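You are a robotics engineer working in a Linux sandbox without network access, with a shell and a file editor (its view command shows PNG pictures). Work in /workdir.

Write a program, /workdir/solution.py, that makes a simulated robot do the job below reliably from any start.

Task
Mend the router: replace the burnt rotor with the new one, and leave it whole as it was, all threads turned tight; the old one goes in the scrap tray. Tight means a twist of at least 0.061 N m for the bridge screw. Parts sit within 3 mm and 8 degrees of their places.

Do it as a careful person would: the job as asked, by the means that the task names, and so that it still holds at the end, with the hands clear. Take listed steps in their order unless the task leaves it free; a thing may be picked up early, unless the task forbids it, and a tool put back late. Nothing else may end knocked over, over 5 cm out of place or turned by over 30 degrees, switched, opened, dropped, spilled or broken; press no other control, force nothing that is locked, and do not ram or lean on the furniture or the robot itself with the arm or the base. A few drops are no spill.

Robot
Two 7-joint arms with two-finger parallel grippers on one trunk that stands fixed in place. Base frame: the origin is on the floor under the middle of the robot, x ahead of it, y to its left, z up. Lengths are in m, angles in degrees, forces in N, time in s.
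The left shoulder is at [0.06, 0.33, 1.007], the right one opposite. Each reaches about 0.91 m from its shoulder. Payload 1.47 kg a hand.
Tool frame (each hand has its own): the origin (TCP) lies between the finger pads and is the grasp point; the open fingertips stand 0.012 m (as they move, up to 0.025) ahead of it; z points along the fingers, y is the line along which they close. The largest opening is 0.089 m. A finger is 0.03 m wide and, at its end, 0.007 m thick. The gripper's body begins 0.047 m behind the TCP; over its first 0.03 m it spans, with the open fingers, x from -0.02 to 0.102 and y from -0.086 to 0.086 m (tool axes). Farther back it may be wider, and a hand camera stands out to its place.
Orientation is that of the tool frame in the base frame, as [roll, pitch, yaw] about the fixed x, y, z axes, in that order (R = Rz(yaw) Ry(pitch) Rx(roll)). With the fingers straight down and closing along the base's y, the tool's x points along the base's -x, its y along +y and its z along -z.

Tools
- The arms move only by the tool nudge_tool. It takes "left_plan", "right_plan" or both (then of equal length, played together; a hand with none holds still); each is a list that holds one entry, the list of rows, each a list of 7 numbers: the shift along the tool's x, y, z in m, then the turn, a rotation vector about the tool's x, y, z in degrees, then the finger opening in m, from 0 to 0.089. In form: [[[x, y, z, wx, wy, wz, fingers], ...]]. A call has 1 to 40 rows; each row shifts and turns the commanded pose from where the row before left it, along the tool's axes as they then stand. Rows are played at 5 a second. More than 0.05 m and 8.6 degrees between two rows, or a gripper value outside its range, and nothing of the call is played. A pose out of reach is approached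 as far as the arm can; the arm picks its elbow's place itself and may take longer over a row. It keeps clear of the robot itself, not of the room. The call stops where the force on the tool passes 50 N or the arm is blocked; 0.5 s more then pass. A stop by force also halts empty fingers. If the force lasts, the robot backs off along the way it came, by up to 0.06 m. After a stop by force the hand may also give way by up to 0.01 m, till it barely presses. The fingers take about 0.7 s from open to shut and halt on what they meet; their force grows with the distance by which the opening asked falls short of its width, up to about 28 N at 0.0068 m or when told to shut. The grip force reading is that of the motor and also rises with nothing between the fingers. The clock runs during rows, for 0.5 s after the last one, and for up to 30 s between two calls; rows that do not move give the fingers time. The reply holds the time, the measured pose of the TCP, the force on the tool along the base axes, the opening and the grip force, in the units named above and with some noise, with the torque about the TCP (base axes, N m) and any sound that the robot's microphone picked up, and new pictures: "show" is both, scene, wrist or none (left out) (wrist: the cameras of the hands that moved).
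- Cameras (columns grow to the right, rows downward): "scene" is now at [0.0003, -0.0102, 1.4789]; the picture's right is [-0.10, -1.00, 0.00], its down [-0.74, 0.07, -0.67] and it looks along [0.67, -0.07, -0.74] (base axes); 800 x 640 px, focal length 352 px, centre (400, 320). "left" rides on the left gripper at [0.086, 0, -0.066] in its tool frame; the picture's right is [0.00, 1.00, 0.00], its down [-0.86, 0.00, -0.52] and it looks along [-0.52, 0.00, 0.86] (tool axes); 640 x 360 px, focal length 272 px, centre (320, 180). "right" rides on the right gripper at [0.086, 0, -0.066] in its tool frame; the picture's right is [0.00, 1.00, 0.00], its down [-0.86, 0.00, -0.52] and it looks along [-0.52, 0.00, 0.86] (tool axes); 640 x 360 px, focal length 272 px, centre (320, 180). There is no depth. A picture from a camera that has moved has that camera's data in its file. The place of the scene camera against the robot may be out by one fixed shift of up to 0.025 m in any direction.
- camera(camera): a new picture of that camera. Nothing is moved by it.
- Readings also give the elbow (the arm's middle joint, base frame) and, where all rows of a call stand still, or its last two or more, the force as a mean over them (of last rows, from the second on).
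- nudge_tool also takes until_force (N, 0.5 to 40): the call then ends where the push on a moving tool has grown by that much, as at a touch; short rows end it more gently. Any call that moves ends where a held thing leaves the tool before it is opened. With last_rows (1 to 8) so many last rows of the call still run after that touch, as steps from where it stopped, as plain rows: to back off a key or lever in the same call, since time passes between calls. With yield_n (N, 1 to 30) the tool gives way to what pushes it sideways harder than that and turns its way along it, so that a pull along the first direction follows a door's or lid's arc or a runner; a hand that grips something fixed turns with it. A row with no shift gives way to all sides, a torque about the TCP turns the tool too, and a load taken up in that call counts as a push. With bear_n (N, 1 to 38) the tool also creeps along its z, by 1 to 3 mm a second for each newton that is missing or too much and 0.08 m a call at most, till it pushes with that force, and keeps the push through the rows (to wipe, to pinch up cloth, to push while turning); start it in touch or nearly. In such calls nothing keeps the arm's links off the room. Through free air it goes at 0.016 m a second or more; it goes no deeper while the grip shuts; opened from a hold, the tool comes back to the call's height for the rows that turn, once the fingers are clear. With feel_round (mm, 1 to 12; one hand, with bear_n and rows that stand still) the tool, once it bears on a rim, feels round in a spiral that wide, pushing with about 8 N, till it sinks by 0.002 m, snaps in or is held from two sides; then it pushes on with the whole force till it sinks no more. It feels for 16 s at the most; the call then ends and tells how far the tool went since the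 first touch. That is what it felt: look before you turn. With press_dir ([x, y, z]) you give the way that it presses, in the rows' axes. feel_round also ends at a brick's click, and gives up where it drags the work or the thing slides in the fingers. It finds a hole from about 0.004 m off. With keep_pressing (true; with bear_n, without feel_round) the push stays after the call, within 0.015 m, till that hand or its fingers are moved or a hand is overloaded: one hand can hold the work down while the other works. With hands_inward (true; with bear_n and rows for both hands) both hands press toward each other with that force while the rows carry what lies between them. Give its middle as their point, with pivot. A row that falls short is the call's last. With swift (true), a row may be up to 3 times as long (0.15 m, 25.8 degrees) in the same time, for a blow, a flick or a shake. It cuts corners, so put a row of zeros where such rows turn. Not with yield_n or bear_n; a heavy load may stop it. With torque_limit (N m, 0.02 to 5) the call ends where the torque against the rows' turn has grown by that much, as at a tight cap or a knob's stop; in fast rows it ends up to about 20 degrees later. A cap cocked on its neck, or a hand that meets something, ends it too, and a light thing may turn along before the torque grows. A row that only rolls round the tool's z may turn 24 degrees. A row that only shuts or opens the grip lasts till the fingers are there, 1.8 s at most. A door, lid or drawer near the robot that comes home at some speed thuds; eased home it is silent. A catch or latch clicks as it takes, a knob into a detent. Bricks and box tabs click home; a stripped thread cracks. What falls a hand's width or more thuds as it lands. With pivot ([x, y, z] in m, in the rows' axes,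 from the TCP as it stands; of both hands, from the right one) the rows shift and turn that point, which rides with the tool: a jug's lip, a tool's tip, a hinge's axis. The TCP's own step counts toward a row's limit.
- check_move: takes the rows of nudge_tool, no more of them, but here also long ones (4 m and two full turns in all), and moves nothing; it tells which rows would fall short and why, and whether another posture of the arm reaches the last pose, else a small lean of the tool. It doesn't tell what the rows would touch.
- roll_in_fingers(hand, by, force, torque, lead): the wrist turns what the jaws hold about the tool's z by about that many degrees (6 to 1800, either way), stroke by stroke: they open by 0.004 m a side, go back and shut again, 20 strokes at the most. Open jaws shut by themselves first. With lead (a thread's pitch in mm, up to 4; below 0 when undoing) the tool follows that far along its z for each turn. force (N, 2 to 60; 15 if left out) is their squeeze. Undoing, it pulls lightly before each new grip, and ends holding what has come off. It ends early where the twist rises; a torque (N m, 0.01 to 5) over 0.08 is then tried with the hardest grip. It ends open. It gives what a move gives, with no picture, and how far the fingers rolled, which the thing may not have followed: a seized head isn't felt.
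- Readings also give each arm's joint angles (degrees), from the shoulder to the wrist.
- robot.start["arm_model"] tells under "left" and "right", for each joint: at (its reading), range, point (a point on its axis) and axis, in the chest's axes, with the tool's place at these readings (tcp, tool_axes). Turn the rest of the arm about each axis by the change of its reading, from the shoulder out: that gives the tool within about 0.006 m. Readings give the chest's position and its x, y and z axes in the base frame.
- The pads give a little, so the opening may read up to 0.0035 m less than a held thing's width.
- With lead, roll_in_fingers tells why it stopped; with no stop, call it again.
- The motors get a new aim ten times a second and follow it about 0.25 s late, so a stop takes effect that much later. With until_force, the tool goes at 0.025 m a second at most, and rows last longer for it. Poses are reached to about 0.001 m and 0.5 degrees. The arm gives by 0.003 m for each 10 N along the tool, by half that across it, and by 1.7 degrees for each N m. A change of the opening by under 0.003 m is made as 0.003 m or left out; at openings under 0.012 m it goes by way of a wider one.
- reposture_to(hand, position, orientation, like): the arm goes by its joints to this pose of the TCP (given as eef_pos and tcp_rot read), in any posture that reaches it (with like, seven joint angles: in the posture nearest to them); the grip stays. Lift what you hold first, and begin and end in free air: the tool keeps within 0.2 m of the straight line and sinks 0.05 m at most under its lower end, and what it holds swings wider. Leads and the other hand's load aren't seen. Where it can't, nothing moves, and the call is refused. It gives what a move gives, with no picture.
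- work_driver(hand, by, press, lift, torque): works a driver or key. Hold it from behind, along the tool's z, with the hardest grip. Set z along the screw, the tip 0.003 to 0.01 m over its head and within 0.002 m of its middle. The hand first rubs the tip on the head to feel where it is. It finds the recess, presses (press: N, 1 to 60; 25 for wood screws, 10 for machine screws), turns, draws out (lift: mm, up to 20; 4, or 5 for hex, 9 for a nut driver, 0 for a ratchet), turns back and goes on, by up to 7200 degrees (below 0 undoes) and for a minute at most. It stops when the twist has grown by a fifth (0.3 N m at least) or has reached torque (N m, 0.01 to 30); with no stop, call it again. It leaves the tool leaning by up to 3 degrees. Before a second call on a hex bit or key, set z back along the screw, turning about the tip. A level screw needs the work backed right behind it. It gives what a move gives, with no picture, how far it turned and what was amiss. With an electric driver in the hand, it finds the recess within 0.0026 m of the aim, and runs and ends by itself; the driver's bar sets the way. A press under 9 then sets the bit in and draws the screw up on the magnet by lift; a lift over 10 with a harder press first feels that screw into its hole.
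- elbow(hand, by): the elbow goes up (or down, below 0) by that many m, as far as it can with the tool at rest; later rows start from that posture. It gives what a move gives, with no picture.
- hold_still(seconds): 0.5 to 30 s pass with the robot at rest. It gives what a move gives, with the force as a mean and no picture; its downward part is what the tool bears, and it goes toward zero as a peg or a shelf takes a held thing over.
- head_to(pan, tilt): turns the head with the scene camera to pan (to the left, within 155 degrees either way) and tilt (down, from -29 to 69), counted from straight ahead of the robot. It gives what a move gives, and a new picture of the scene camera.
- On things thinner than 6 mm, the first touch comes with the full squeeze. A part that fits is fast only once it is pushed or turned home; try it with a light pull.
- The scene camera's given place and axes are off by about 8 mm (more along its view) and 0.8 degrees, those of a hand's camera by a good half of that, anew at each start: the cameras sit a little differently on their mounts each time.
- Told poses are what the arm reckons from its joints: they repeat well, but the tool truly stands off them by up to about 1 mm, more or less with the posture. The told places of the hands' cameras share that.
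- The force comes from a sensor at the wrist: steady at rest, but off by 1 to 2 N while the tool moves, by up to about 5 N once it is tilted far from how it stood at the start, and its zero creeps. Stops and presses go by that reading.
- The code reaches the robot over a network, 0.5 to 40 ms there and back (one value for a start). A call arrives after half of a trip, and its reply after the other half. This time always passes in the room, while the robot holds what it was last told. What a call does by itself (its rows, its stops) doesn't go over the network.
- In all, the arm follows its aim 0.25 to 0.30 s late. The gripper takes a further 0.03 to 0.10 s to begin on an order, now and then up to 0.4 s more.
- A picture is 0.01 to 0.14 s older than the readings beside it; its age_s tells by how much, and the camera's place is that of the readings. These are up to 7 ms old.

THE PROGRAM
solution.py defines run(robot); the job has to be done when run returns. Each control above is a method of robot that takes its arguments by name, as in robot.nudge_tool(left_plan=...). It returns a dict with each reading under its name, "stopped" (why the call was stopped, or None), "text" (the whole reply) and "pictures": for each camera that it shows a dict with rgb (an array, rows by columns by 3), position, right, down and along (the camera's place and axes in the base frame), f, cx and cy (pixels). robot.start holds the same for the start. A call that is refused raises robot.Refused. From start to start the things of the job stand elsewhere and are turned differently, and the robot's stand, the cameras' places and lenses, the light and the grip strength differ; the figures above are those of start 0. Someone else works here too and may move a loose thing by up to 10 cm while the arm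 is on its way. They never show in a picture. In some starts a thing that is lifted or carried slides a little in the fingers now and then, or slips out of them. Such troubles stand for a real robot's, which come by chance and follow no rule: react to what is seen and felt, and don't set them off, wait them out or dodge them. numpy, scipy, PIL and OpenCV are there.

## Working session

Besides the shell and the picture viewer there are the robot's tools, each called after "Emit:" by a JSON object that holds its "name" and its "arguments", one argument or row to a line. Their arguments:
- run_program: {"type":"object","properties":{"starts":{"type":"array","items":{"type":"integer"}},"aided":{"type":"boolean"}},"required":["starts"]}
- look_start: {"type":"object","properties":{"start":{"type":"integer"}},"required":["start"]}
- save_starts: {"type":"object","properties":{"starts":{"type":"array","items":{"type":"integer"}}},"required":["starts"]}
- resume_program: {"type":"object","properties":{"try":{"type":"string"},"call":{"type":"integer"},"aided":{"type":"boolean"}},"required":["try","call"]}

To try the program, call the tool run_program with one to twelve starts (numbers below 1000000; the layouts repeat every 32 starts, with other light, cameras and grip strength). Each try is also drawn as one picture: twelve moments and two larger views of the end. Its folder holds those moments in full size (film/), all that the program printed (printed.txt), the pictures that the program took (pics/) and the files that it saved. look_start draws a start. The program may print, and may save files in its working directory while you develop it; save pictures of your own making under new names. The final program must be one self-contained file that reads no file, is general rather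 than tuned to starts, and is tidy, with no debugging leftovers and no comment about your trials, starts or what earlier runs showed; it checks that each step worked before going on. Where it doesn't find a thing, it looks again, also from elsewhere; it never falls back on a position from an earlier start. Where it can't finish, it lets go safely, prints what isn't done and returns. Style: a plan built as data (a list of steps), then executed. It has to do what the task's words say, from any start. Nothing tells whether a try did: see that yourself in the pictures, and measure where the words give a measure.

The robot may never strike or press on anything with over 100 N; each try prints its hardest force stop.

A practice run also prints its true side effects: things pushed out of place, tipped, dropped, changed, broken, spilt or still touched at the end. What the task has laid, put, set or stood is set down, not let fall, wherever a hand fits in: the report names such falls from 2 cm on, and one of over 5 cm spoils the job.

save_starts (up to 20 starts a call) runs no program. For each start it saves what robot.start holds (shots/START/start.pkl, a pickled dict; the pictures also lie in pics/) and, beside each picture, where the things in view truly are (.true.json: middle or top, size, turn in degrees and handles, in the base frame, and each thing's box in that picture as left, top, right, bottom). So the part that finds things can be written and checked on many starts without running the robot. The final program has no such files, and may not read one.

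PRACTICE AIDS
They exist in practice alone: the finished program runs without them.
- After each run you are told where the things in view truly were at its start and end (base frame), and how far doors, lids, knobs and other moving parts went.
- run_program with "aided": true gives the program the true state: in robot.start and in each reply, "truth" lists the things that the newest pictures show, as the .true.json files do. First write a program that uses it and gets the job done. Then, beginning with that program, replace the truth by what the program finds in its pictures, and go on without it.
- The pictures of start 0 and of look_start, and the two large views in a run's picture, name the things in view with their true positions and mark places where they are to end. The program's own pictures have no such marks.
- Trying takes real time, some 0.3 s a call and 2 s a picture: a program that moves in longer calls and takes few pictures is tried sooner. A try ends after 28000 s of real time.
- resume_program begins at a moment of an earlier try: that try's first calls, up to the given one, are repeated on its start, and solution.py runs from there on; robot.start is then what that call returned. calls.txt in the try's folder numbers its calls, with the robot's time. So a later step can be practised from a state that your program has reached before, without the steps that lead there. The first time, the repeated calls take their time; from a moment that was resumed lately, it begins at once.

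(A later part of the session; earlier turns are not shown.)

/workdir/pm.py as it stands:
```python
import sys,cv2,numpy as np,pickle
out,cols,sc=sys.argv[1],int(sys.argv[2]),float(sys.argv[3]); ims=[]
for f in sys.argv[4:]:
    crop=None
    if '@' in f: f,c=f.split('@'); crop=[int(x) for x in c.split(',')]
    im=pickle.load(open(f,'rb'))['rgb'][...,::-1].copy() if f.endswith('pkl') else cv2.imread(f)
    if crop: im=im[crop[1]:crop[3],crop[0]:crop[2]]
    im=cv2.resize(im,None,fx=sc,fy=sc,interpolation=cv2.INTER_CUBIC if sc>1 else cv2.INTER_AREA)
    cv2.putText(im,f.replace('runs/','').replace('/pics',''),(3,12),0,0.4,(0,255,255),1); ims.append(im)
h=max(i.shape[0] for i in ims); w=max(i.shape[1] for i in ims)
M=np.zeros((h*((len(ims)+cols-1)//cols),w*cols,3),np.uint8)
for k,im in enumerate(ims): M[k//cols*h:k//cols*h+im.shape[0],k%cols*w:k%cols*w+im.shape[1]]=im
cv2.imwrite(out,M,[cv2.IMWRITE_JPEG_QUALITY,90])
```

```bash
cd /workdir && cat > lg.py <<'E'
import sys,re,glob
d=glob.glob(f'/workdir/runs/{sys.argv[1]}*')[0] if not sys.argv[1].startswith('runs') else sys.argv[1]
steps=[int(x) for x in sys.argv[2].split(',')] if len(sys.argv)>2 and sys.argv[2]!='all' else None
lim=int(sys.argv[3]) if len(sys.argv)>3 else 10**6
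cur=None;n=0
for l in open(d+'/log.txt'):
    if l.startswith('==='): cur=int(l.split()[1]); n=0
    if steps is None or cur in steps:
        if l.startswith(('  File','    ~','    try','    raise','Traceback','!!! Trace','    self.','    hand.','    return')) or '^^' in l or not l.strip(): continue
        l=re.sub(r' +',' ',l.rstrip()).replace('[ ','[').replace(' ]',']')
        l=re.sub(r'\[(-?0\.\d+) (-?0\.\d*) (-?[01]\.\d*)\] y',lambda m:'%.1f %.1f %.1f y'%tuple(1e3*float(x) for x in m.groups()),l)
        l=re.sub(r'\(left hand\): |\(right hand\): ','',l); l=re.sub(r'the force on the tool changed.*','TOUCH',l)
        if '-T' not in sys.argv: l=re.sub(r' T \[[^\]]*\] g',' g',l)
        n+=1
        if n<=lim: print(l[:190])
E
python lg.py 024_start21 1,2,3,4,7,8,9,10,11,12
```

```text
=== 1 pull the cap off (call 13, t 19)
 14 30.4 travel.move l n26 548.4 43.9 962.8 y99 l0 e [-0. 0.4 -0.1] F [0.1 -0.2 0.] g 0.0841
 15 31.6 grasp.move l n3 548.4 43.4 907.9 y99 l0 e [-0. -0.1 0.6] F [0.4 -0.1 0.2] g 0.0841
 16 32.6 settle.move l n2 548.4 43.3 897.4 y99 l0 e [-0. -0.2 0.1] F [0.6 -0.1 -0.3] g 0.0841
 17 35.1 grasp.feel l n10 548.3 43.5 867.8 y99 l0 e [-0.1 -0. 0.5] F [0. 0. 0.] g 0.0841
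 18 36.1 settle.move l n2 548.3 43.4 867.7 y99 l0 e [-0.1 -0.1 0.4] F [0.1 0. -0.1] g 0.0841
 19 37.9 grasp.fingers l n4 548.3 43.4 868.0 y99 l0 e [-0.1 -0.1 0.7] F [-0.5 0.3 2.6] g 0.0661
 20 39.7 take_out.feel l n6 548.4 43.4 879.3 y99 l0 e [-0. -0.1 0.] F [0.3 -0.1 -0.5] g 0.0661 pop
 T router cap [(0.549, 0.044, 0.867, -81.0, 0)]
 21 42.0 take_out.move l n9 548.4 43.5 927.5 y99 l0 e [-0. -0. 0.2] F [0. -0.2 -0.5] g 0.0661
 T router cap [(0.549, 0.044, 0.916, -81.0, 0)]
 22 43.4 travel.move l n4 548.6 43.4 958.6 y99 l0 e [0.2 -0.1 -0.1] F [0.2 -0.1 -0.4] g 0.0661
 T router cap [(0.549, 0.044, 0.947, -81.0, 0)]
 T brush ring [(0.549, 0.044, 0.835, -81.0, 0)]
 T bearing bridge [(0.549, 0.044, 0.858, -81.0, 0)]
 T bridge screw [(0.552, 0.021, 0.854, -81.0, 0)]
 T burnt rotor [(0.549, 0.044, 0.81, -81.0, 0)]
 picture p01_007.pkl
 HELD cap was [-0.10 0.00 10.75 | -0.00 180.00 0.00] change [0.98 0.00 -1.61 | -0.00 0.80 0.00]
=== 2 set the cap down (call 23, t 43)
 24 45.8 travel.move l n7 408.5 114.6 958.6 y99 l1 e [-0.1 0.3 -0.1] F [0.1 -0.5 -0.8] g 0.0661
 T router cap [(0.408, 0.115, 0.947, -81.0, 0)]
 T bridge screw [(0.545, 0.067, 0.854, -81.0, 0)]
 picture p02_008.pkl
 HELD cap was [-1.08 0.00 12.35 | 0.00 -179.20 -0.00] change [-0.10 -0.00 0.01 | -0.00 0.11 -0.00]
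 26 47.5 set_down.move l n5 408.5 114.5 803.5 y99 l1 e [-0.1 0.1 -0.1] F [0.6 -0.4 -0.3] g 0.0661
 T router cap [(0.408, 0.115, 0.792, -81.0, 1)]
 27 51.2 set_down.feel l n22 408.8 114.0 790.1 y99 l1 e [0.2 -0.4 8.5] F [0.1 0. 0.4] g 0.0661 16 TOUCH
 T router cap [(0.409, 0.115, 0.779, -81.0, 1)]
 28 52.8 set_down.fingers l n4 408.9 114.0 790.1 y99 l1 e [0.3 -0.4 0.] F [0.3 -0.1 0.1] g 0.0835
 T router cap [(0.409, 0.115, 0.778, -81.0, 0)]
 29 54.4 set_down.move l n5 408.4 114.4 840.6 y99 l1 e [-0.2 0. 0.5] F [0.3 -0.5 0.1] g 0.0835
 picture p02_009.pkl
=== 3 find the first screw (call 30, t 54)
 31 56.8 travel.move l n9 543.3 76.3 940.6 y99 l0 e [-0.1 0.2 -0.1] F [0.2 -0.8 -0.1] g 0.0164
 32 58.0 reach_screw.move l n3 542.8 76.2 904.5 y99 l0 e [-0.6 0.1 -0.1] F [0.7 0.2 0.] g 0.0164
 33 59.0 settle.move l n2 543.2 76.5 894.9 y99 l0 e [-0.2 0.4 0.3] F [0.4 -0.1 -0.1] g 0.0131
 34 63.3 feel_screw.feel l n28 543.6 76.4 886.4 y99 l0 e [0.2 0.3 5.8] F [0. -0.2 -0.1] g 0.0131 19 TOUCH
 35 64.9 feel_screw.move l n5 548.0 75.3 886.7 y69 l0 e [-0.5 -0.3 -0.2] F [0.1 -0.2 0.2] g 0.0131
 36 66.5 feel_screw.fingers l n4 548.5 75.2 887.1 y69 l0 e [-0. -0.4 0.2] F [0.3 0. 0.5] g 0.0072
 37 68.0 feel_screw.fingers l n4 548.5 75.2 887.1 y69 l0 e [-0. -0.4 0.2] F [0.2 0. 0.3] g 0.0124
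 38 70.4 feel_screw.move l n9 538.0 74.3 887.0 y129 l0 e [-0.6 0.3 0.1] F [0.7 0. 0.1] g 0.0124
 39 72.0 feel_screw.fingers l n4 538.5 73.4 887.1 y129 l0 e [-0.1 -0.6 0.2] F [0.8 -2.1 0.1] g 0.0072
 40 73.6 feel_screw.fingers l n4 538.6 73.7 887.0 y129 l0 e [-0. -0.3 0.1] F [0.1 -0.5 0.1] g 0.0124
 41 75.9 feel_screw.move l n9 548.5 75.0 886.6 y69 l0 e [-0. -0.6 -0.3] F [0.7 0.1 0.2] g 0.0124
 42 77.5 feel_screw.fingers l n4 548.5 75.0 886.9 y69 l0 e [-0. -0.6 0.] F [0.1 0. 0.8] g 0.0072
 43 79.1 feel_screw.fingers l n4 548.6 75.8 887.2 y69 l0 e [0.1 0.2 0.3] F [0.5 0. -0.1] g 0.0124
 44 81.5 feel_screw.move l n9 538.7 74.1 887.4 y129 l0 e [0.1 0.1 0.5] F [0.1 -0.4 0.] g 0.0124
 45 83.0 feel_screw.fingers l n4 538.3 73.7 887.4 y129 l0 e [-0.3 -0.3 0.5] F [-1. -1.6 -0.2] g 0.0072
 46 84.6 feel_screw.fingers l n4 538.6 74.1 886.7 y129 l0 e [-0. 0.1 -0.2] F [0.6 0. 0.3] g 0.0124
=== 4 undo the first screw (call 46, t 85)
 47 87.0 twirl.move l n9 548.4 74.7 886.9 y69 l0 e [0. -0.1 0.] F [0.5 -0.5 -0.3] g 0.0124
 48 97.2 undo_screw.twirl l n40 548.4 74.2 886.9 y69 l0 e [0. -0.6 0.] F [0.7 -0.2 0.3] g 0.0124
 49 107.4 undo_screw.twirl l n40 548.9 74.9 886.7 y69 l0 e [0.5 0.1 -0.2] F [0. -0.3 0.] g 0.0124
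 50 117.1 undo_screw.twirl l n40 548.8 74.4 886.7 y69 l0 e [0.4 -0.4 -0.2] F [-0.1 -0.6 0.] g 0.0128
 51 127.3 undo_screw.twirl l n40 548.7 74.6 886.8 y69 l0 e [0.3 -0.2 -0.1] F [0.4 -0.3 0.9] g 0.0128
 52 137.7 undo_screw.twirl l n40 548.9 75.0 886.9 y69 l0 e [0.5 0.2 0.] F [0.4 -0.3 0.5] g 0.0128
 53 147.9 undo_screw.twirl l n40 548.7 74.2 887.1 y69 l0 e [0.3 -0.6 0.2] F [0.7 0. 0.5] g 0.0128
 54 157.8 undo_screw.twirl l n40 548.9 74.4 887.0 y69 l0 e [0.5 -0.4 0.1] F [0.3 -0.4 0.4] g 0.0128
 55 168.0 undo_screw.twirl l n40 548.9 74.5 887.2 y69 l0 e [0.5 -0.3 0.3] F [0.8 0.1 0.2] g 0.0128
 56 178.2 undo_screw.twirl l n40 548.4 75.1 886.6 y69 l0 e [0. 0.3 -0.3] F [0.7 0.1 0.8] g 0.0128
 57 188.3 undo_screw.twirl l n40 548.5 74.3 886.7 y69 l0 e [0.1 -0.5 -0.2] F [0.4 -0.3 0.4] g 0.0128
 58 189.9 thread_holds.fingers l n4 548.5 74.3 886.6 y69 l0 e [0.1 -0.5 -0.3] F [0.5 -0.4 0.5] g 0.0079
 59 191.3 thread_holds.feel l n4 548.3 74.3 890.8 y69 l0 e [-0.1 -0.5 -0.1] F [0.4 -0.2 0.2] g 0.0079
 60 192.9 thread_holds.move l n5 548.3 74.2 887.4 y69 l0 e [-0.1 -0.6 0.5] F [0.4 -0.1 0.3] g 0.0079
 61 194.4 thread_holds.fingers l n4 548.6 74.3 886.4 y69 l0 e [0.2 -0.5 -0.5] F [0.8 0. 1.1] g 0.0128
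=== 7 lift the bridge off (call 92, t 334)
 93 336.2 travel.move l n8 548.7 43.4 940.6 y99 l0 e [0.3 0.5 -0.1] F [0.8 -0.3 0.] g 0.0416
 94 337.2 grasp.move l n2 547.9 43.3 927.3 y99 l0 e [-0.5 0.4 0.] F [0.5 0. 0.2] g 0.0416
 95 338.2 settle.move l n2 548.6 43.1 917.1 y99 l0 e [0.2 0.2 -0.2] F [0.4 -0.4 0.5] g 0.0416
 96 340.8 grasp.feel l n10 548.7 43.0 886.4 y99 l0 e [0.3 0.1 -0.9] F [0.4 -0.4 0.2] g 0.0416
 97 341.7 settle.move l n2 548.6 43.2 887.3 y99 l0 e [0.2 0.3 0.] F [0.4 -0.3 0.3] g 0.0416
 98 343.3 grasp.fingers l n4 548.5 43.1 887.3 y99 l0 e [0.1 0.2 0.] F [0. -0.6 0.6] g 0.0239
 99 345.1 take_out.feel l n6 548.6 43.3 899.5 y99 l0 e [0.2 0.4 0.2] F [0.6 -0.4 -0.4] g 0.0239
 100 346.5 take_out.move l n4 548.2 43.6 913.4 y99 l0 e [-0.2 0.7 0.1] F [0.4 -0.7 -0.4] g 0.0239
 101 347.8 travel.move l n4 548.6 43.2 949.1 y99 l0 e [0.2 0.3 -0.2] F [0.6 -0.4 -0.8] g 0.0239
 T bearing bridge [(0.549, 0.044, 0.92, -82.0, 0)]
 T bridge screw [(0.545, 0.066, 0.916, 160.0, 0), (0.553, 0.021, 0.916, 159.0, 0)]
 T burnt rotor [(0.549, 0.044, 0.81, -81.0, 1)]
 picture p07_010.pkl
 HELD bridge was [0.10 -0.00 21.00 | 0.00 179.80 -0.00] change [-0.21 0.00 -1.08 | 0.00 0.52 -0.00]
=== 8 set the bridge down (call 102, t 348)
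 103 350.4 travel.move l n8 468.2 207.6 948.7 y99 l0 e [-0.2 0.5 -0.6] F [0.5 -0.5 0.2] g 0.0239
 T bearing bridge [(0.468, 0.208, 0.92, -82.0, 1)]
 T bridge screw [(0.464, 0.23, 0.917, 160.0, 1), (0.471, 0.185, 0.916, 159.0, 1)]
 picture p08_011.pkl
 HELD bridge was [0.31 0.00 22.08 | -0.00 -179.68 0.00] change [0.35 0.00 -0.33 | -0.00 -0.24 -0.00]
 105 352.1 set_down.move l n5 468.0 206.9 793.5 y99 l0 e [-0.4 0.1 -0.2] F [0.5 -0.5 -0.1] g 0.0239
 T bearing bridge [(0.468, 0.208, 0.764, -82.0, 0)]
 T bridge screw [(0.464, 0.231, 0.761, 161.0, 0), (0.47, 0.186, 0.761, 158.0, 0)]
 106 355.7 set_down.feel l n22 468.6 207.3 780.0 y99 l0 e [0.2 0.5 8.3] F [0.5 0.1 0.1] g 0.0239 15 TOUCH
 T bearing bridge [(0.468, 0.208, 0.751, -82.0, 0)]
 T bridge screw [(0.464, 0.231, 0.751, 161.0, 0), (0.471, 0.186, 0.751, 159.0, 0)]
 107 357.4 set_down.fingers l n4 468.6 207.3 780.0 y99 l0 e [0.2 0.5 0.] F [0.2 0.1 -0.1] g 0.0416
 T bridge screw [(0.464, 0.231, 0.75, 161.0, 0), (0.471, 0.186, 0.75, 159.0, 0)]
 108 359.0 set_down.move l n5 468.3 207.0 830.1 y99 l0 e [-0.1 0.2 0.1] F [0.1 -0.6 0.1] g 0.0416
 picture p08_012.pkl
=== 9 lift the brush ring off (call 109, t 359)
 110 361.7 travel.move l n10 548.5 42.4 940.1 y99 l0 e [0.1 -0.5 -0.2] F [0.5 -0.3 -0.1] g 0.0736
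 111 362.8 grasp.move l n3 548.8 43.2 895.7 y99 l0 e [0.4 0.3 -0.1] F [0.8 -0.1 0.] g 0.0736
 112 363.8 settle.move l n2 548.1 43.2 886.0 y99 l0 e [-0.3 0.3 0.2] F [0.2 -0.3 -0.1] g 0.0736
 113 364.8 settle.move l n2 548.9 43.0 886.1 y99 l0 e [0.5 0.1 0.3] F [0.6 -0.6 0.1] g 0.0736
 114 365.8 settle.move l n2 548.9 43.0 886.1 y99 l0 e [0.5 0.1 0.3] F [0.6 -0.6 0.] g 0.0736
 115 366.7 settle.move l n2 547.6 42.4 885.1 y99 l0 e [-0.8 -0.5 -0.7] F [0.7 -0.2 0.] g 0.0736
 116 367.7 settle.move l n2 549.1 43.1 886.1 y99 l0 e [0.7 0.2 0.3] F [0.6 -0.3 0.] g 0.0736
 117 370.3 grasp.feel l n10 547.8 42.7 855.6 y99 l0 e [-0.6 -0.2 -0.2] F [0.6 -0.7 0.1] g 0.0736
 118 371.3 settle.move l n2 547.9 42.7 856.0 y99 l0 e [-0.5 -0.2 0.2] F [0.7 -0.6 0.1] g 0.0736
 119 372.2 settle.move l n2 547.9 42.7 855.9 y99 l0 e [-0.5 -0.2 0.1] F [0.6 -0.7 0.2] g 0.0736
 120 373.2 settle.move l n2 548.9 42.6 856.0 y99 l0 e [0.5 -0.3 0.2] F [0.6 -0.6 -0.1] g 0.0736
 121 374.2 settle.move l n2 548.9 42.6 856.0 y99 l0 e [0.5 -0.3 0.2] F [0.5 -0.6 0.] g 0.0736
 122 375.2 settle.move l n2 548.0 42.5 855.1 y99 l0 e [-0.4 -0.4 -0.7] F [0.5 -0.9 -0.1] g 0.0736
 123 376.7 grasp.fingers l n4 548.4 43.4 855.9 y99 l0 e [-0. 0.5 0.1] F [1. -0.6 0.] g 0.056
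 124 378.5 take_out.feel l n6 548.4 43.5 867.9 y99 l0 e [-0. 0.6 0.1] F [0.6 -0.5 -0.6] g 0.056
 125 380.1 take_out.move l n5 548.4 43.6 891.4 y99 l0 e [-0. 0.7 -0.4] F [0.3 -0.3 -0.2] g 0.056
 126 381.7 travel.move l n5 548.2 43.3 940.9 y99 l0 e [-0.2 0.4 0.1] F [0.6 -0.4 -0.1] g 0.056
 T brush ring [(0.549, 0.043, 0.921, -81.0, 0)]
 picture p09_013.pkl
 HELD brush ring was [0.54 -0.00 14.60 | 0.00 -179.80 0.00] change [-0.35 -0.00 0.36 | -0.00 0.77 0.00]
=== 10 set the brush ring down (call 127, t 382)
 128 384.2 travel.move l n8 368.0 16.3 940.3 y99 l1 e [-0.3 0.8 -0.5] F [0.7 -0.4 -0.6] g 0.056
 T brush ring [(0.368, 0.016, 0.921, -81.0, 1)]
 T bridge screw [(0.471, 0.186, 0.75, 159.0, 0)]
 picture p10_014.pkl
 HELD brush ring was [0.88 -0.00 14.24 | 0.00 -179.03 0.00] change [0.38 0.00 -0.46 | -0.00 -0.26 0.00]
 130 385.9 set_down.move l n5 367.9 15.8 783.1 y99 l1 e [-0.5 0.6 -0.9] F [0.4 -0.5 -0.2] g 0.056
 T brush ring [(0.368, 0.017, 0.763, -81.0, 1)]
 131 389.4 set_down.feel l n22 368.6 15.5 771.2 y99 l1 e [0.2 0.3 9.2] F [0.4 -0.6 0.1] g 0.056 15 TOUCH
 T brush ring [(0.369, 0.016, 0.751, -81.0, 1)]
 132 390.9 set_down.fingers l n4 368.6 15.5 771.2 y99 l1 e [0.2 0.3 0.] F [0.7 -0.7 0.3] g 0.074
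 T brush ring [(0.369, 0.016, 0.751, -81.0, 0)]
 133 392.5 set_down.move l n5 368.9 16.0 821.3 y99 l1 e [0.5 0.8 0.1] F [0.6 0. -0.4] g 0.074
 picture p10_015.pkl
=== 11 draw the burnt rotor out (call 134, t 392)
 135 395.1 travel.move l n10 548.8 43.5 940.6 y99 l0 e [0.4 0.6 0.3] F [0.4 -0.5 0.] g 0.0409
 136 396.3 grasp.move l n3 548.4 43.2 899.1 y99 l0 e [-0. 0.3 -0.2] F [0.6 -0.5 0.3] g 0.0409
 137 397.3 settle.move l n2 548.2 43.4 889.4 y99 l0 e [-0.2 0.5 0.1] F [0.6 -0.5 -0.1] g 0.0409
 138 398.3 settle.move l n2 548.2 43.4 889.3 y99 l0 e [-0.2 0.5 0.] F [0.6 -0.5 -0.1] g 0.0409
 139 399.2 settle.move l n2 548.2 43.4 889.3 y99 l0 e [-0.2 0.5 0.] F [0.7 -0.5 -0.2] g 0.0409
 140 400.2 settle.move l n2 548.9 42.1 889.2 y99 l0 e [0.5 -0.8 -0.1] F [0.5 0. 0.2] g 0.0409
 141 401.2 settle.move l n2 548.7 42.7 889.0 y99 l0 e [0.3 -0.2 -0.3] F [0.5 0.1 -0.1] g 0.0409
 142 403.8 grasp.feel l n10 548.5 42.6 859.0 y99 l0 e [0.1 -0.3 -0.3] F [0.7 0. 0.3] g 0.0409
 143 404.7 settle.move l n2 548.7 42.6 859.4 y99 l0 e [0.3 -0.3 0.1] F [0.7 -0.1 0.3] g 0.0409
 144 405.7 settle.move l n2 548.6 42.6 859.3 y99 l0 e [0.2 -0.3 0.] F [0.6 0. 0.4] g 0.0409
 145 407.5 grasp.fingers l n4 548.7 42.6 859.4 y99 l0 e [0.3 -0.3 0.1] F [0.8 0. 0.3] g 0.0229
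 146 409.3 take_out.feel l n6 548.1 43.1 871.7 y99 l0 e [-0.3 0.2 0.4] F [0.4 -0.1 -3.2] g 0.0229
 147 412.2 take_out.move l n12 548.3 42.9 934.2 y99 l0 e [-0.1 -0. -0.1] F [0.7 -0.1 -3.6] g 0.0229
 148 413.8 travel.move l n5 548.3 43.1 1010.5 y99 l0 e [-0.1 0.2 -0.3] F [0.3 -0.2 -3.4] g 0.0229
 T burnt rotor [(0.549, 0.044, 0.961, -81.0, 0)]
 picture p11_016.pkl
 HELD burnt rotor was [-0.32 -0.16 17.10 | 0.00 -179.90 0.16] change [0.76 -0.00 -1.45 | 0.00 0.34 0.00]
=== 12 lay the burnt rotor in the tray (call 149, t 414)
 150 416.9 travel.move l n11 463.0 -223.5 1010.0 y109 l-56 e [0. 0.8 -0.8] F [0. -0.2 -3.3] g 0.0229
 T burnt rotor [(0.476, -0.256, 0.975, -74.0, 40)]
 picture p12_017.pkl
 152 418.7 scrap.move l n6 462.5 -224.1 837.8 y109 l-56 e [-0.5 0.2 -0.2] F [0.2 -0.4 -3.1] g 0.0229
 T burnt rotor [(0.475, -0.255, 0.802, -74.0, 37)]
 153 425.3 scrap.feel l n30 463.0 -223.8 778.6 y109 l-56 e [0. 0.5 0.6] F [0.3 -0.5 0.9] g 0.0223
 T burnt rotor [(0.479, -0.265, 0.763, -139.0, 86)]
 154 427.1 scrap.fingers l n4 464.6 -223.2 778.6 y109 l-56 e [1.6 1.1 0.6] F [2.9 0.1 2.4] g 0.0396
 T burnt rotor [(0.474, -0.264, 0.762, -160.0, 90)]
 T scrap tray [(0.474, -0.267, 0.754, -93.0, 0)]
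 155 429.0 scrap.move l n7 463.0 -224.1 878.4 y109 l-56 e [0. 0.2 0.4] F [0. -0.6 0.5] g 0.04
 T scrap tray [(0.473, -0.267, 0.754, -93.0, 0)]
 picture p12_018.pkl
```

```bash
cd /workdir && python lg.py 024_start21 13,14,15,16,17,18; python lg.py 024_start3 0,1 | tail -8
```

```text
=== 13 pick up the new rotor (call 156, t 429)
 157 432.1 travel.move l n12 508.6 -47.0 933.1 y99 l0 e [-0.4 0.8 0.3] F [0.2 -0.5 0.6] g 0.0445
 T bridge screw [(0.464, 0.231, 0.75, 161.0, 0), (0.471, 0.186, 0.75, 159.0, 0)]
 picture p13_019.pkl
 find new rotor ('[508.80 -48.32 741.30 | 0.00 0.00 0.24]', 'support 0.44') 0.2s
 159 433.6 pick_up.move l n3 508.3 -48.6 899.6 y99 l0 e [-0.5 -0.3 0.3] F [0.4 -0.4 0.5] g 0.0439
 picture p13_020.pkl
 find new rotor ('[508.64 -48.23 741.30 | 0.00 0.00 0.79]', 'support 0.47') 0.1s
 161 434.9 pick_up.move l n3 508.4 -48.4 899.4 y99 l0 e [-0.2 -0.2 0.1] F [0.5 -0.4 0.5] g 0.0439
 162 435.9 grasp.move l n2 508.7 -48.2 889.4 y99 l0 e [0.1 0. 0.1] F [0.5 -0.3 0.2] g 0.0439
 163 436.9 settle.move l n2 508.9 -48.0 879.2 y99 l0 e [0.3 0.2 -0.1] F [0.4 -0.3 0.2] g 0.0439
 164 439.5 grasp.feel l n10 508.6 -48.1 848.6 y99 l0 e [-0. 0.1 -0.7] F [0.7 -0.4 0.3] g 0.0439
 165 440.5 settle.move l n2 508.7 -48.1 849.1 y99 l0 e [0.1 0.1 -0.2] F [0.6 -0.4 0.2] g 0.0439
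 166 442.2 grasp.fingers l n4 508.7 -48.1 849.1 y99 l0 e [0.1 0.1 -0.2] F [0.6 -0.5 0.3] g 0.0229
 167 443.8 pick_up.move l n5 509.4 -48.1 869.0 y99 l0 e [0.8 0.1 -0.3] F [0.3 0. -3.5] g 0.0229
 T new rotor [(0.51, -0.047, 0.82, 51.0, 0)]
=== 14 put the new rotor in (call 167, t 444)
 168 446.2 travel.move l n9 548.0 43.3 1010.3 y99 l-0 e [-0.4 0.3 -0.5] F [-0.2 -0.4 -3.6] g 0.0229
 T new rotor [(0.548, 0.044, 0.961, 51.0, 0)]
 T bridge screw [(0.471, 0.186, 0.75, 159.0, 0)]
 picture p14_021.pkl
 HELD new rotor was [0.09 0.32 16.80 | -0.00 179.90 0.31] change [-0.72 -0.00 0.59 | 0.00 -0.32 -0.00]
 170 447.9 put_in.move l n5 548.2 44.4 931.1 y99 l-0 e [-0.1 0.6 -0.4] F [0.8 -0.1 -3.7] g 0.0229
 T new rotor [(0.548, 0.044, 0.882, 51.0, 1)]
 171 448.8 settle.move l n2 548.4 44.4 927.8 y99 l-0 e [0.1 0.6 -0.7] F [0.5 -0.3 -3.2] g 0.0229
 T new rotor [(0.549, 0.044, 0.879, 51.0, 1)]
 172 449.8 settle.move l n2 548.2 43.6 929.0 y99 l-0 e [-0.1 -0.2 0.5] F [0.4 0.2 -3.2] g 0.0229
 T new rotor [(0.549, 0.044, 0.88, 51.0, 1)]
 173 450.8 settle.move l n2 548.2 43.7 928.7 y99 l-0 e [-0.1 -0.1 0.2] F [0.5 -0.1 -3.3] g 0.0229
 174 451.8 settle.move l n2 548.5 44.5 928.5 y99 l-0 e [0.2 0.7 -0.] F [0.5 -0.2 -3.6] g 0.0229
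 T new rotor [(0.549, 0.045, 0.879, 51.0, 1)]
 175 460.3 put_in.feel l n40 548.7 44.6 888.1 y99 l-0 e [0.4 0.8 33.6] F [0.6 -0.5 -3.3] g 0.0229
 T new rotor [(0.549, 0.045, 0.839, 51.0, 1)]
 176 467.2 put_in.feel l n34 548.2 44.4 859.1 y99 l-0 e [-0.1 0.6 4.6] F [0.1 0. -2.3] g 0.0229 32 TOUCH
 T new rotor [(0.549, 0.045, 0.81, 51.0, 1)]
 177 468.8 put_in.fingers l n4 548.2 44.4 859.0 y99 l-0 e [-0.1 0.6 -0.1] F [0.3 0.2 0.4] g 0.0403
 T new rotor [(0.548, 0.043, 0.81, 51.0, 1)]
 178 470.4 put_in.move l n5 548.7 44.1 909.6 y99 l-0 e [0.4 0.3 0.5] F [0.8 0.2 0.4] g 0.0403
 picture p14_022.pkl
=== 15 pick up the brush ring (call 179, t 470)
 180 472.6 travel.move l n8 369.0 15.8 940.0 y99 l0 e [0.4 0.6 -0.3] F [0.9 -0.2 0.1] g 0.0776
 picture p15_023.pkl
 find brush ring ('[368.93 14.88 741.30 | 0.00 0.00 98.87]', 'support 0.66') 0.3s
 182 474.6 pick_up.move l n5 369.1 15.8 821.9 y99 l0 e [0.2 0.9 0.1] F [0.6 0.2 0.3] g 0.0776
 picture p15_024.pkl
 find brush ring ('[368.07 14.20 741.30 | 0.00 0.00 99.17]', 'support 0.67') 0.2s
 184 476.0 pick_up.move l n3 369.1 14.8 822.0 y99 l0 e [1. 0.6 0.2] F [0.6 0.1 0.4] g 0.0776
 185 477.0 grasp.move l n2 367.9 14.9 811.2 y99 l0 e [-0.2 0.7 -0.6] F [0.5 0. 0.6] g 0.0776
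 186 478.0 settle.move l n2 368.2 14.6 801.8 y99 l0 e [0.1 0.4 0.] F [0.6 0.1 0.2] g 0.0776
 187 478.9 settle.move l n2 368.3 14.6 801.9 y99 l0 e [0.2 0.4 0.1] F [0.6 0. 0.1] g 0.0776
 188 479.9 settle.move l n2 368.3 14.6 801.9 y99 l0 e [0.2 0.4 0.1] F [0.6 0. 0.1] g 0.0776
 189 480.9 settle.move l n2 368.1 13.7 801.8 y99 l0 e [0. -0.5 0.] F [0.6 0.1 0.] g 0.0776
 190 481.9 settle.move l n2 368.1 13.8 801.9 y99 l0 e [0. -0.4 0.1] F [0.5 0. 0.] g 0.0776
 191 484.4 grasp.feel l n10 367.8 14.2 772.1 y99 l0 e [-0.3 0. 0.3] F [0.4 -0.3 0.2] g 0.0776
 192 485.4 settle.move l n2 367.8 14.1 772.3 y99 l0 e [-0.3 -0.1 0.5] F [0.4 -0.3 0.2] g 0.0776
 193 487.2 grasp.fingers l n4 367.9 14.3 771.2 y99 l0 e [-0.2 0.1 -0.6] F [0.5 -0.1 0.] g 0.056
 T brush ring [(0.368, 0.016, 0.751, -81.0, 0)]
 194 488.8 pick_up.move l n5 368.5 14.5 792.0 y99 l0 e [0.4 0.3 0.2] F [0.3 -0.1 -0.2] g 0.056
 T brush ring [(0.369, 0.016, 0.772, -81.0, 0)]
=== 16 put the brush ring on (call 194, t 489)
 195 491.5 travel.move l n11 548.3 42.6 940.7 y99 l0 e [-0.1 -0.4 -0.1] F [0.6 -0.5 -0.3] g 0.056
 T brush ring [(0.548, 0.044, 0.92, -81.0, 0)]
 picture p16_025.pkl
 HELD brush ring was [0.16 -0.03 13.90 | 0.00 -179.90 0.16] change [0.87 -0.00 -1.05 | -0.00 0.93 -0.00]
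 197 493.0 put_in.move l n4 547.9 42.0 890.0 y99 l1 e [-0.7 0.1 -0.2] F [0.5 -0.3 -0.6] g 0.056
 T brush ring [(0.548, 0.044, 0.869, -81.0, 1)]
 198 494.0 settle.move l n2 547.9 42.3 887.0 y99 l1 e [-0.7 0.4 -0.2] F [0.6 -0.4 -0.5] g 0.056
 T brush ring [(0.548, 0.044, 0.866, -81.0, 1)]
 199 494.9 settle.move l n2 547.9 42.3 887.2 y99 l1 e [-0.7 0.4 -0.] F [0.6 -0.5 -0.5] g 0.056
 200 495.9 settle.move l n2 549.2 41.9 886.9 y99 l1 e [0.6 -0. -0.3] F [0.4 -0.2 -0.6] g 0.056
 T brush ring [(0.549, 0.044, 0.866, -81.0, 1)]
 201 496.9 settle.move l n2 549.1 41.9 887.0 y99 l1 e [0.5 -0. -0.2] F [0.4 -0.2 -0.7] g 0.056
 202 497.9 settle.move l n2 548.2 42.3 887.7 y99 l1 e [-0.4 0.4 0.5] F [0.4 -0.1 -0.5] g 0.056
 T brush ring [(0.548, 0.044, 0.867, -81.0, 1)]
 203 505.2 put_in.feel l n35 548.5 41.9 855.8 y99 l1 e [-0.1 -0. 3.6] F [0.1 0.2 0.5] g 0.056 34 TOUCH
 T new rotor [(0.548, 0.044, 0.81, 51.0, 1)]
 T brush ring [(0.549, 0.044, 0.835, -81.0, 1)]
 204 506.8 put_in.fingers l n4 548.5 41.9 855.9 y99 l1 e [-0.1 -0. 0.1] F [0.4 0.1 0.2] g 0.074
 T brush ring [(0.549, 0.043, 0.835, -80.0, 0)]
 205 508.3 put_in.move l n5 548.6 41.8 905.9 y99 l1 e [0. -0.1 0.1] F [0.4 -0.2 -0.2] g 0.074
 T bridge screw [(0.464, 0.231, 0.75, 161.0, 0), (0.471, 0.186, 0.75, 159.0, 0)]
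 picture p16_026.pkl
=== 17 pick up the bridge (call 206, t 508)
 207 510.6 travel.move l n8 468.0 207.5 940.3 y99 l0 e [-0.6 0. 0.] F [0.7 -0.1 0.2] g 0.0461
 picture p17_027.pkl
 find bridge ('[468.32 207.21 741.30 | 0.00 0.00 97.65]', 'support 0.66') 0.2s
 209 512.5 pick_up.move l n5 468.4 207.5 830.3 y99 l0 e [0.1 0.3 0.] F [0.2 0.1 0.] g 0.0461
 picture p17_028.pkl
 find bridge ('[468.13 206.46 741.30 | 0.00 0.00 97.58]', 'support 0.63') 0.1s
 211 513.8 pick_up.move l n3 467.8 206.4 830.2 y99 l0 e [-0.3 -0.1 -0.1] F [0.6 0.2 0.] g 0.0461
 212 514.8 grasp.move l n2 468.4 206.2 819.9 y98 l0 e [0.3 -0.3 -0.4] F [0.4 -0.3 0.2] g 0.0461
 213 515.8 settle.move l n2 467.6 206.3 810.3 y98 l0 e [-0.5 -0.2 0.] F [0.2 -0.1 0.3] g 0.0461
 214 516.8 settle.move l n2 468.7 205.9 810.6 y98 l0 e [0.6 -0.6 0.3] F [0.3 -0.2 0.2] g 0.0461
 215 517.7 settle.move l n2 468.6 206.0 810.6 y98 l0 e [0.5 -0.5 0.3] F [0.2 -0.2 0.2] g 0.0461
 216 518.7 settle.move l n2 467.6 206.2 810.6 y98 l0 e [-0.5 -0.3 0.3] F [0.2 0.2 0.1] g 0.0461
 217 519.7 settle.move l n2 467.9 207.1 809.6 y98 l0 e [-0.2 0.6 -0.7] F [0.2 -0.1 0.] g 0.0461
 218 522.2 grasp.feel l n10 468.3 206.0 779.5 y98 l0 e [0.2 -0.5 -0.8] F [0.8 -0.2 -0.2] g 0.0461
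 219 523.2 settle.move l n2 468.4 205.9 779.8 y98 l0 e [0.3 -0.6 -0.5] F [0.9 0. -0.1] g 0.0461
 220 524.2 settle.move l n2 468.4 205.9 779.8 y98 l0 e [0.3 -0.6 -0.5] F [1. -0.1 -0.1] g 0.0461
 221 525.2 settle.move l n2 467.4 206.3 780.8 y98 l0 e [-0.7 -0.2 0.5] F [0.7 -0.3 -0.1] g 0.0461
 222 526.1 settle.move l n2 468.8 207.0 780.7 y98 l0 e [0.7 0.5 0.4] F [0.5 0. -0.3] g 0.0461
 223 527.1 settle.move l n2 467.2 206.6 779.9 y98 l0 e [-0.9 0.1 -0.4] F [0.4 0.1 0.] g 0.0461
 224 528.9 grasp.fingers l n4 468.5 206.2 780.8 y98 l0 e [0.4 -0.3 0.5] F [0.8 -0.4 0.7] g 0.0239
 T bearing bridge [(0.468, 0.208, 0.751, -82.0, 1)]
 T bridge screw [(0.464, 0.231, 0.75, 161.0, 0), (0.471, 0.186, 0.751, 159.0, 0)]
 225 530.5 pick_up.move l n5 468.9 206.3 800.3 y98 l0 e [0.8 -0.2 0.] F [0.4 0.2 -0.3] g 0.0239
 T bearing bridge [(0.468, 0.208, 0.771, -82.0, 1)]
 T bridge screw [(0.465, 0.231, 0.767, 161.0, 1), (0.471, 0.186, 0.767, 159.0, 1)]
=== 18 put the bridge on (call 225, t 530)
 226 532.1 travel.move l n11 492.9 156.7 949.8 y99 l-0 e [-55.6 114.1 0.5] F [0.6 0. 0.4] g 0.0 thud 6 the held thing left the tool; the comman
 T bearing bridge [(0.474, 0.209, 0.751, -80.0, 76)]
 T bridge screw [(0.472, 0.231, 0.75, 136.0, 76), (0.481, 0.186, 0.749, 107.0, 76)]
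<run_path>.Dropped: stopped in row 6 the held thing left the tool; the commanded pose is now the measured one
 12 20.9 survey.move l n14 697.3 218.5 950.3 y279 l20 e [-0.4 0.6 0.3] F [0.6 0.1 -1.1] g 0.0889
 picture p00_006.pkl
 find new rotor ('[762.68 308.88 738.30 | 0.00 0.00 0.33]', 'support 0.55') 2.1s
 find scrap tray ('[575.11 -150.54 738.30 | 0.00 0.00 103.14]', 'support 0.85') 1.4s
 find driver ('[781.83 -67.05 752.30 | 0.00 0.00 0.54]', 'support 0.45') 1.4s
=== 1 pull the cap off (call 13, t 21)
 14 28.9 travel.move l n26 696.4 191.2 959.7 y99 l0 e [-1.8 47.4 -0.2] F [-0.1 0.3 -0.5] g 0.084
<run_path>.Trouble: the left hand fell short of its goal
```

```bash
cd /workdir && python lg.py 024_start2 12,13; python lg.py 024_start8 12,13,14 60 | grep -v "settle.move"; grep -h "HELD" runs/024_start{8,2}/log.txt; python pm.py v/a.jpg 3 0.8 runs/024_start8/p12*.pkl runs/024_start2/p12*.pkl runs/024_start21/p12*.pkl runs/024_start3/film/11* runs/024_start2/film/11* runs/024_start21/film/11*
```

```text
=== 12 lay the burnt rotor in the tray (call 149, t 414)
 150 416.9 travel.move l n11 463.0 -223.5 1010.0 y109 l-56 e [0. 0.8 -0.8] F [0. -0.2 -3.3] g 0.0229
 T burnt rotor [(0.476, -0.256, 0.975, -74.0, 40)]
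 picture p12_017.pkl
 152 418.7 scrap.move l n6 462.5 -224.1 837.8 y109 l-56 e [-0.5 0.2 -0.2] F [0.2 -0.4 -3.1] g 0.0229
 T burnt rotor [(0.475, -0.255, 0.802, -74.0, 37)]
 153 425.3 scrap.feel l n30 463.0 -223.8 778.6 y109 l-56 e [0. 0.5 0.6] F [0.3 -0.5 0.9] g 0.0223
 T burnt rotor [(0.479, -0.265, 0.763, -139.0, 86)]
 154 427.1 scrap.fingers l n4 464.6 -223.2 778.6 y109 l-56 e [1.6 1.1 0.6] F [2.9 0.1 2.4] g 0.0396
 T burnt rotor [(0.474, -0.264, 0.762, -160.0, 90)]
 T scrap tray [(0.474, -0.267, 0.754, -93.0, 0)]
 155 429.0 scrap.move l n7 463.0 -224.1 878.4 y109 l-56 e [0. 0.2 0.4] F [0. -0.6 0.5] g 0.04
 T scrap tray [(0.473, -0.267, 0.754, -93.0, 0)]
 picture p12_018.pkl
=== 13 pick up the new rotor (call 156, t 429)
 157 432.1 travel.move l n12 508.6 -47.0 933.1 y99 l0 e [-0.4 0.8 0.3] F [0.2 -0.5 0.6] g 0.0445
 T bridge screw [(0.464, 0.231, 0.75, 161.0, 0), (0.471, 0.186, 0.75, 159.0, 0)]
 picture p13_019.pkl
 find new rotor ('[508.80 -48.32 741.30 | 0.00 0.00 0.24]', 'support 0.44') 0.2s
 159 433.6 pick_up.move l n3 508.3 -48.6 899.6 y99 l0 e [-0.5 -0.3 0.3] F [0.4 -0.4 0.5] g 0.0439
 picture p13_020.pkl
 find new rotor ('[508.64 -48.23 741.30 | 0.00 0.00 0.79]', 'support 0.47') 0.1s
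 161 434.9 pick_up.move l n3 508.4 -48.4 899.4 y99 l0 e [-0.2 -0.2 0.1] F [0.5 -0.4 0.5] g 0.0439
 162 435.9 grasp.move l n2 508.7 -48.2 889.4 y99 l0 e [0.1 0. 0.1] F [0.5 -0.3 0.2] g 0.0439
 163 436.9 settle.move l n2 508.9 -48.0 879.2 y99 l0 e [0.3 0.2 -0.1] F [0.4 -0.3 0.2] g 0.0439
 164 439.5 grasp.feel l n10 508.6 -48.1 848.6 y99 l0 e [-0. 0.1 -0.7] F [0.7 -0.4 0.3] g 0.0439
 165 440.5 settle.move l n2 508.7 -48.1 849.1 y99 l0 e [0.1 0.1 -0.2] F [0.6 -0.4 0.2] g 0.0439
 166 442.2 grasp.fingers l n4 508.7 -48.1 849.1 y99 l0 e [0.1 0.1 -0.2] F [0.6 -0.5 0.3] g 0.0229
 167 443.8 pick_up.move l n5 509.4 -48.1 869.0 y99 l0 e [0.8 0.1 -0.3] F [0.3 0. -3.5] g 0.0229
 T new rotor [(0.51, -0.047, 0.82, 51.0, 0)]
=== 12 lay the burnt rotor in the tray (call 153, t 420)
 154 422.6 travel.move l n11 487.7 -154.2 1011.1 y104 l-56 e [0.4 -0.6 -0.3] F [-1.2 0.1 -3.4] g 0.0228
 T burnt rotor [(0.495, -0.18, 0.974, -76.0, 19)]
 picture p12_017.pkl
 156 424.4 scrap.move l n6 487.7 -153.8 838.8 y104 l-56 e [0.4 -0.2 0.9] F [-0.7 0. -2.1] g 0.0228
 T burnt rotor [(0.495, -0.179, 0.802, -76.0, 17)]
 157 425.9 scrap.feel l n30 487.8 -154.0 838.7 y104 l-56 e [0.5 -0.4 60.8] F [-1.4 -0.5 -2.2] g 0.0228 5 TOUCH
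 158 427.5 scrap.fingers l n4 487.7 -153.9 838.6 y104 l-56 e [0.4 -0.3 -0.1] F [-1.3 0.2 0.1] g 0.0395
 T burnt rotor [(0.487, -0.134, 0.771, -45.0, 70)]
 T scrap tray [(0.498, -0.193, 0.754, -76.0, 0)]
 159 429.5 scrap.move l n7 487.4 -154.0 938.4 y104 l-56 e [0.1 -0.4 -0.3] F [-1.2 0. -0.2] g 0.0395
 picture p12_018.pkl
=== 13 pick up the new rotor (call 160, t 430)
 161 433.1 travel.move l n15 657.8 300.2 932.7 y99 l0 e [-0.1 0.3 -0.7] F [-0.1 -0.4 0.1] g 0.0445
 T bridge screw [(0.461, 0.28, 0.75, 154.0, 0), (0.467, 0.234, 0.75, 153.0, 0)]
 picture p13_019.pkl
 find new rotor ('[658.12 302.19 739.55 | 0.00 0.00 0.67]', 'support 0.53') 0.3s
 163 434.6 pick_up.move l n3 657.5 302.2 896.7 y99 l0 e [-0.6 0. -0.9] F [-0.1 -0.4 0.] g 0.0445
 picture p13_020.pkl
 find new rotor ('[658.02 302.42 739.55 | 0.00 0.00 0.56]', 'support 0.51') 0.1s
 165 436.0 pick_up.move l n3 657.6 302.2 896.9 y99 l0 e [-0.4 -0.2 -0.7] F [-0.3 -0.5 0.2] g 0.0445
 166 437.0 grasp.move l n2 658.3 302.2 886.9 y99 l0 e [0.3 -0.2 -0.7] F [0. -0.3 0.2] g 0.0445
 172 444.5 grasp.feel l n10 658.1 302.4 847.3 y99 l0 e [0.1 -0. -0.2] F [-0.1 -0.2 0.4] g 0.0445
 174 447.3 grasp.fingers l n4 657.9 302.4 847.1 y99 l0 e [-0.1 -0. -0.5] F [-0.3 -0.1 0.4] g 0.0228
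 175 448.8 pick_up.move l n5 657.9 302.5 867.2 y99 l0 e [-0.1 0.1 -0.4] F [-0.5 -0.1 -3.3] g 0.0228
 T new rotor [(0.658, 0.302, 0.82, 69.0, 0)]
=== 14 put the new rotor in (call 175, t 449)
 176 451.8 travel.move l n12 548.4 93.7 1011.2 y99 l-0 e [-0.1 0.3 -0.2] F [-0.1 -0.1 -3.4] g 0.0228
 T new rotor [(0.549, 0.093, 0.964, 69.0, 0)]
 T bridge screw [(0.467, 0.234, 0.75, 153.0, 0)]
 picture p14_021.pkl
 HELD new rotor was [-0.00 0.16 16.55 | 0.00 180.00 0.16] change [-0.79 0.00 1.54 | -0.00 0.23 -0.00]
 178 453.7 put_in.move l n6 548.2 94.5 928.5 y99 l0 e [-0.1 0.4 -0.1] F [-0.1 -0.2 -3.2] g 0.0228
 T new rotor [(0.548, 0.093, 0.881, 69.0, 0)]
 T new rotor [(0.549, 0.093, 0.878, 69.0, 0)]
 T new rotor [(0.549, 0.093, 0.879, 69.0, 0)]
 T new rotor [(0.549, 0.093, 0.878, 69.0, 0)]
 182 465.1 put_in.feel l n40 548.8 94.7 885.8 y99 l0 e [0.5 0.6 34.2] F [-0.1 0. -3.2] g 0.0228
 T new rotor [(0.549, 0.094, 0.838, 69.0, 0)]
 183 472.1 put_in.feel l n34 548.5 94.8 857.1 y99 l0 e [0.2 0.7 5.5] F [0. -0.2 -2.3] g 0.0228 32 TOUCH
 T new rotor [(0.549, 0.094, 0.81, 69.0, 0)]
 MISSED [0.2 -0.25 1.54]
 184 473.0 put_in.move l n2 548.6 94.8 860.2 y99 l0 e [0.3 0.7 0.1] F [-0.2 -0.1 -3.4] g 0.0228
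 T new rotor [(0.549, 0.094, 0.813, 69.0, 0)]
 T new rotor [(0.549, 0.093, 0.813, 68.0, 0)]
 186 475.8 put_in.feel l n9 548.8 94.1 857.3 y99 l0 e [0.4 0.6 5.7] F [0.1 -0.1 -2.4] g 0.0228 7 TOUCH
 T new rotor [(0.549, 0.093, 0.81, 68.0, 0)]
 MISSED [-0.54 -0.44 1.74]
 187 476.8 put_in.move l n2 548.6 94.1 860.2 y99 l0 e [0.2 0.6 -0.1] F [-0.1 -0.2 -3.4] g 0.0228
 T new rotor [(0.549, 0.093, 0.813, 68.0, 0)]
 T new rotor [(0.548, 0.093, 0.813, 68.0, 0)]
 190 480.6 put_in.feel l n9 548.0 94.1 857.3 y99 l0 e [0. 0.2 5.7] F [0.2 0. -2.6] g 0.0228 6 TOUCH
 T new rotor [(0.548, 0.093, 0.81, 68.0, 0)]
 MISSED [-0.42 0.35 1.74]
 191 481.5 put_in.move l n2 547.7 94.7 860.1 y99 l0 e [-0.3 0.8 -0.2] F [-0.4 0.1 -3.4] g 0.0228
 T new rotor [(0.548, 0.094, 0.813, 68.0, 0)]
 T new rotor [(0.549, 0.094, 0.814, 68.0, 0)]
 197 488.1 put_in.feel l n9 548.0 95.5 857.3 y99 l0 e [-0. 0.6 5.7] F [0.1 -0.2 -2.1] g 0.0228 6 TOUCH
 T new rotor [(0.548, 0.095, 0.81, 68.0, 0)]
 MISSED [0.97 0.13 1.74]
 198 489.1 put_in.move l n2 547.7 95.8 860.0 y99 l0 e [-0.3 0.9 -0.3] F [0.3 0. -2.9] g 0.0228
 T new rotor [(0.548, 0.095, 0.813, 68.0, 0)]
 T new rotor [(0.549, 0.093, 0.813, 68.0, 0)]
 T new rotor [(0.549, 0.093, 0.813, 68.0, 1)]
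 204 495.1 put_in.feel l n9 548.5 93.4 860.0 y99 l0 e [-0. 0.4 8.4] F [-0.5 3. -2.6] g 0.0228 3 TOUCH
 MISSED [-0.82 0.15 4.44]
 205 496.0 put_in.move l n2 548.5 93.4 861.6 y99 l0 e [-0. 0.4 -1.4] F [0.4 2.5 -4.7] g 0.0228
 T new rotor [(0.549, 0.093, 0.814, 68.0, 1)]
 T new rotor [(0.549, 0.093, 0.815, 68.0, 1)]
     HELD cap was [0.09 0.13 11.02 | -0.00 -180.00 -0.31] change [1.21 0.00 -0.18 | -0.00 0.55 0.00] 
     HELD cap was [-1.12 0.13 11.20 | 0.00 -179.45 -0.31] change [0.06 0.00 -0.11 | 0.00 -0.12 -0.00] 
     HELD bridge was [-0.22 -0.03 20.95 | 0.00 179.80 -0.16] change [1.09 0.00 1.45 | 0.00 1.69 -0.00] 
     HELD bridge was [-1.31 -0.03 19.49 | -0.00 -178.51 0.16] change [0.50 -0.00 -1.18 | 0.00 -0.52 -0.00] 
     HELD brush ring was [-0.00 0.03 15.05 | 0.00 -180.00 -0.16] change [0.59 -0.00 1.12 | 0.00 1.82 0.00] 
     HELD brush ring was [-0.59 0.03 13.93 | 0.00 -178.18 -0.16] change [0.59 0.00 -0.81 | -0.00 -0.47 -0.00] 
     HELD burnt rotor was [0.04 -0.16 16.95 | 0.00 179.90 -0.16] change [1.94 0.00 0.97 | 0.00 1.19 0.00] 
     HELD new rotor was [-0.00 0.16 16.55 | 0.00 180.00 0.16] change [-0.79 0.00 1.54 | -0.00 0.23 -0.00] 
     HELD cap was [-0.08 -0.07 10.65 | -0.00 180.00 -0.16] change [-0.01 -0.00 -0.22 | 0.00 0.22 -0.00] 
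     HELD cap was [-0.07 -0.07 10.86 | -0.00 -179.78 0.16] change [0.77 0.00 -0.98 | -0.00 0.31 0.00] 
     HELD bridge was [-0.45 -0.03 21.10 | 0.00 179.90 -0.16] change [-0.10 -0.00 -0.68 | 0.00 0.15 -0.00] 
     HELD bridge was [-0.35 -0.03 21.78 | -0.00 -179.95 0.16] change [-0.27 -0.00 0.58 | 0.00 0.75 -0.00] 
     HELD brush ring was [0.02 -0.03 14.50 | 0.00 179.90 -0.16] change [0.20 0.00 -0.89 | -0.00 0.41 -0.00] 
     HELD brush ring was [-0.19 -0.03 15.39 | -0.00 -179.69 0.16] change [-0.14 -0.00 0.16 | -0.00 0.19 0.00] 
     HELD burnt rotor was [-0.22 -0.00 17.30 | 0.00 -180.00 0.00] change [-0.05 -0.00 0.83 | 0.00 0.23 -0.00] 
```

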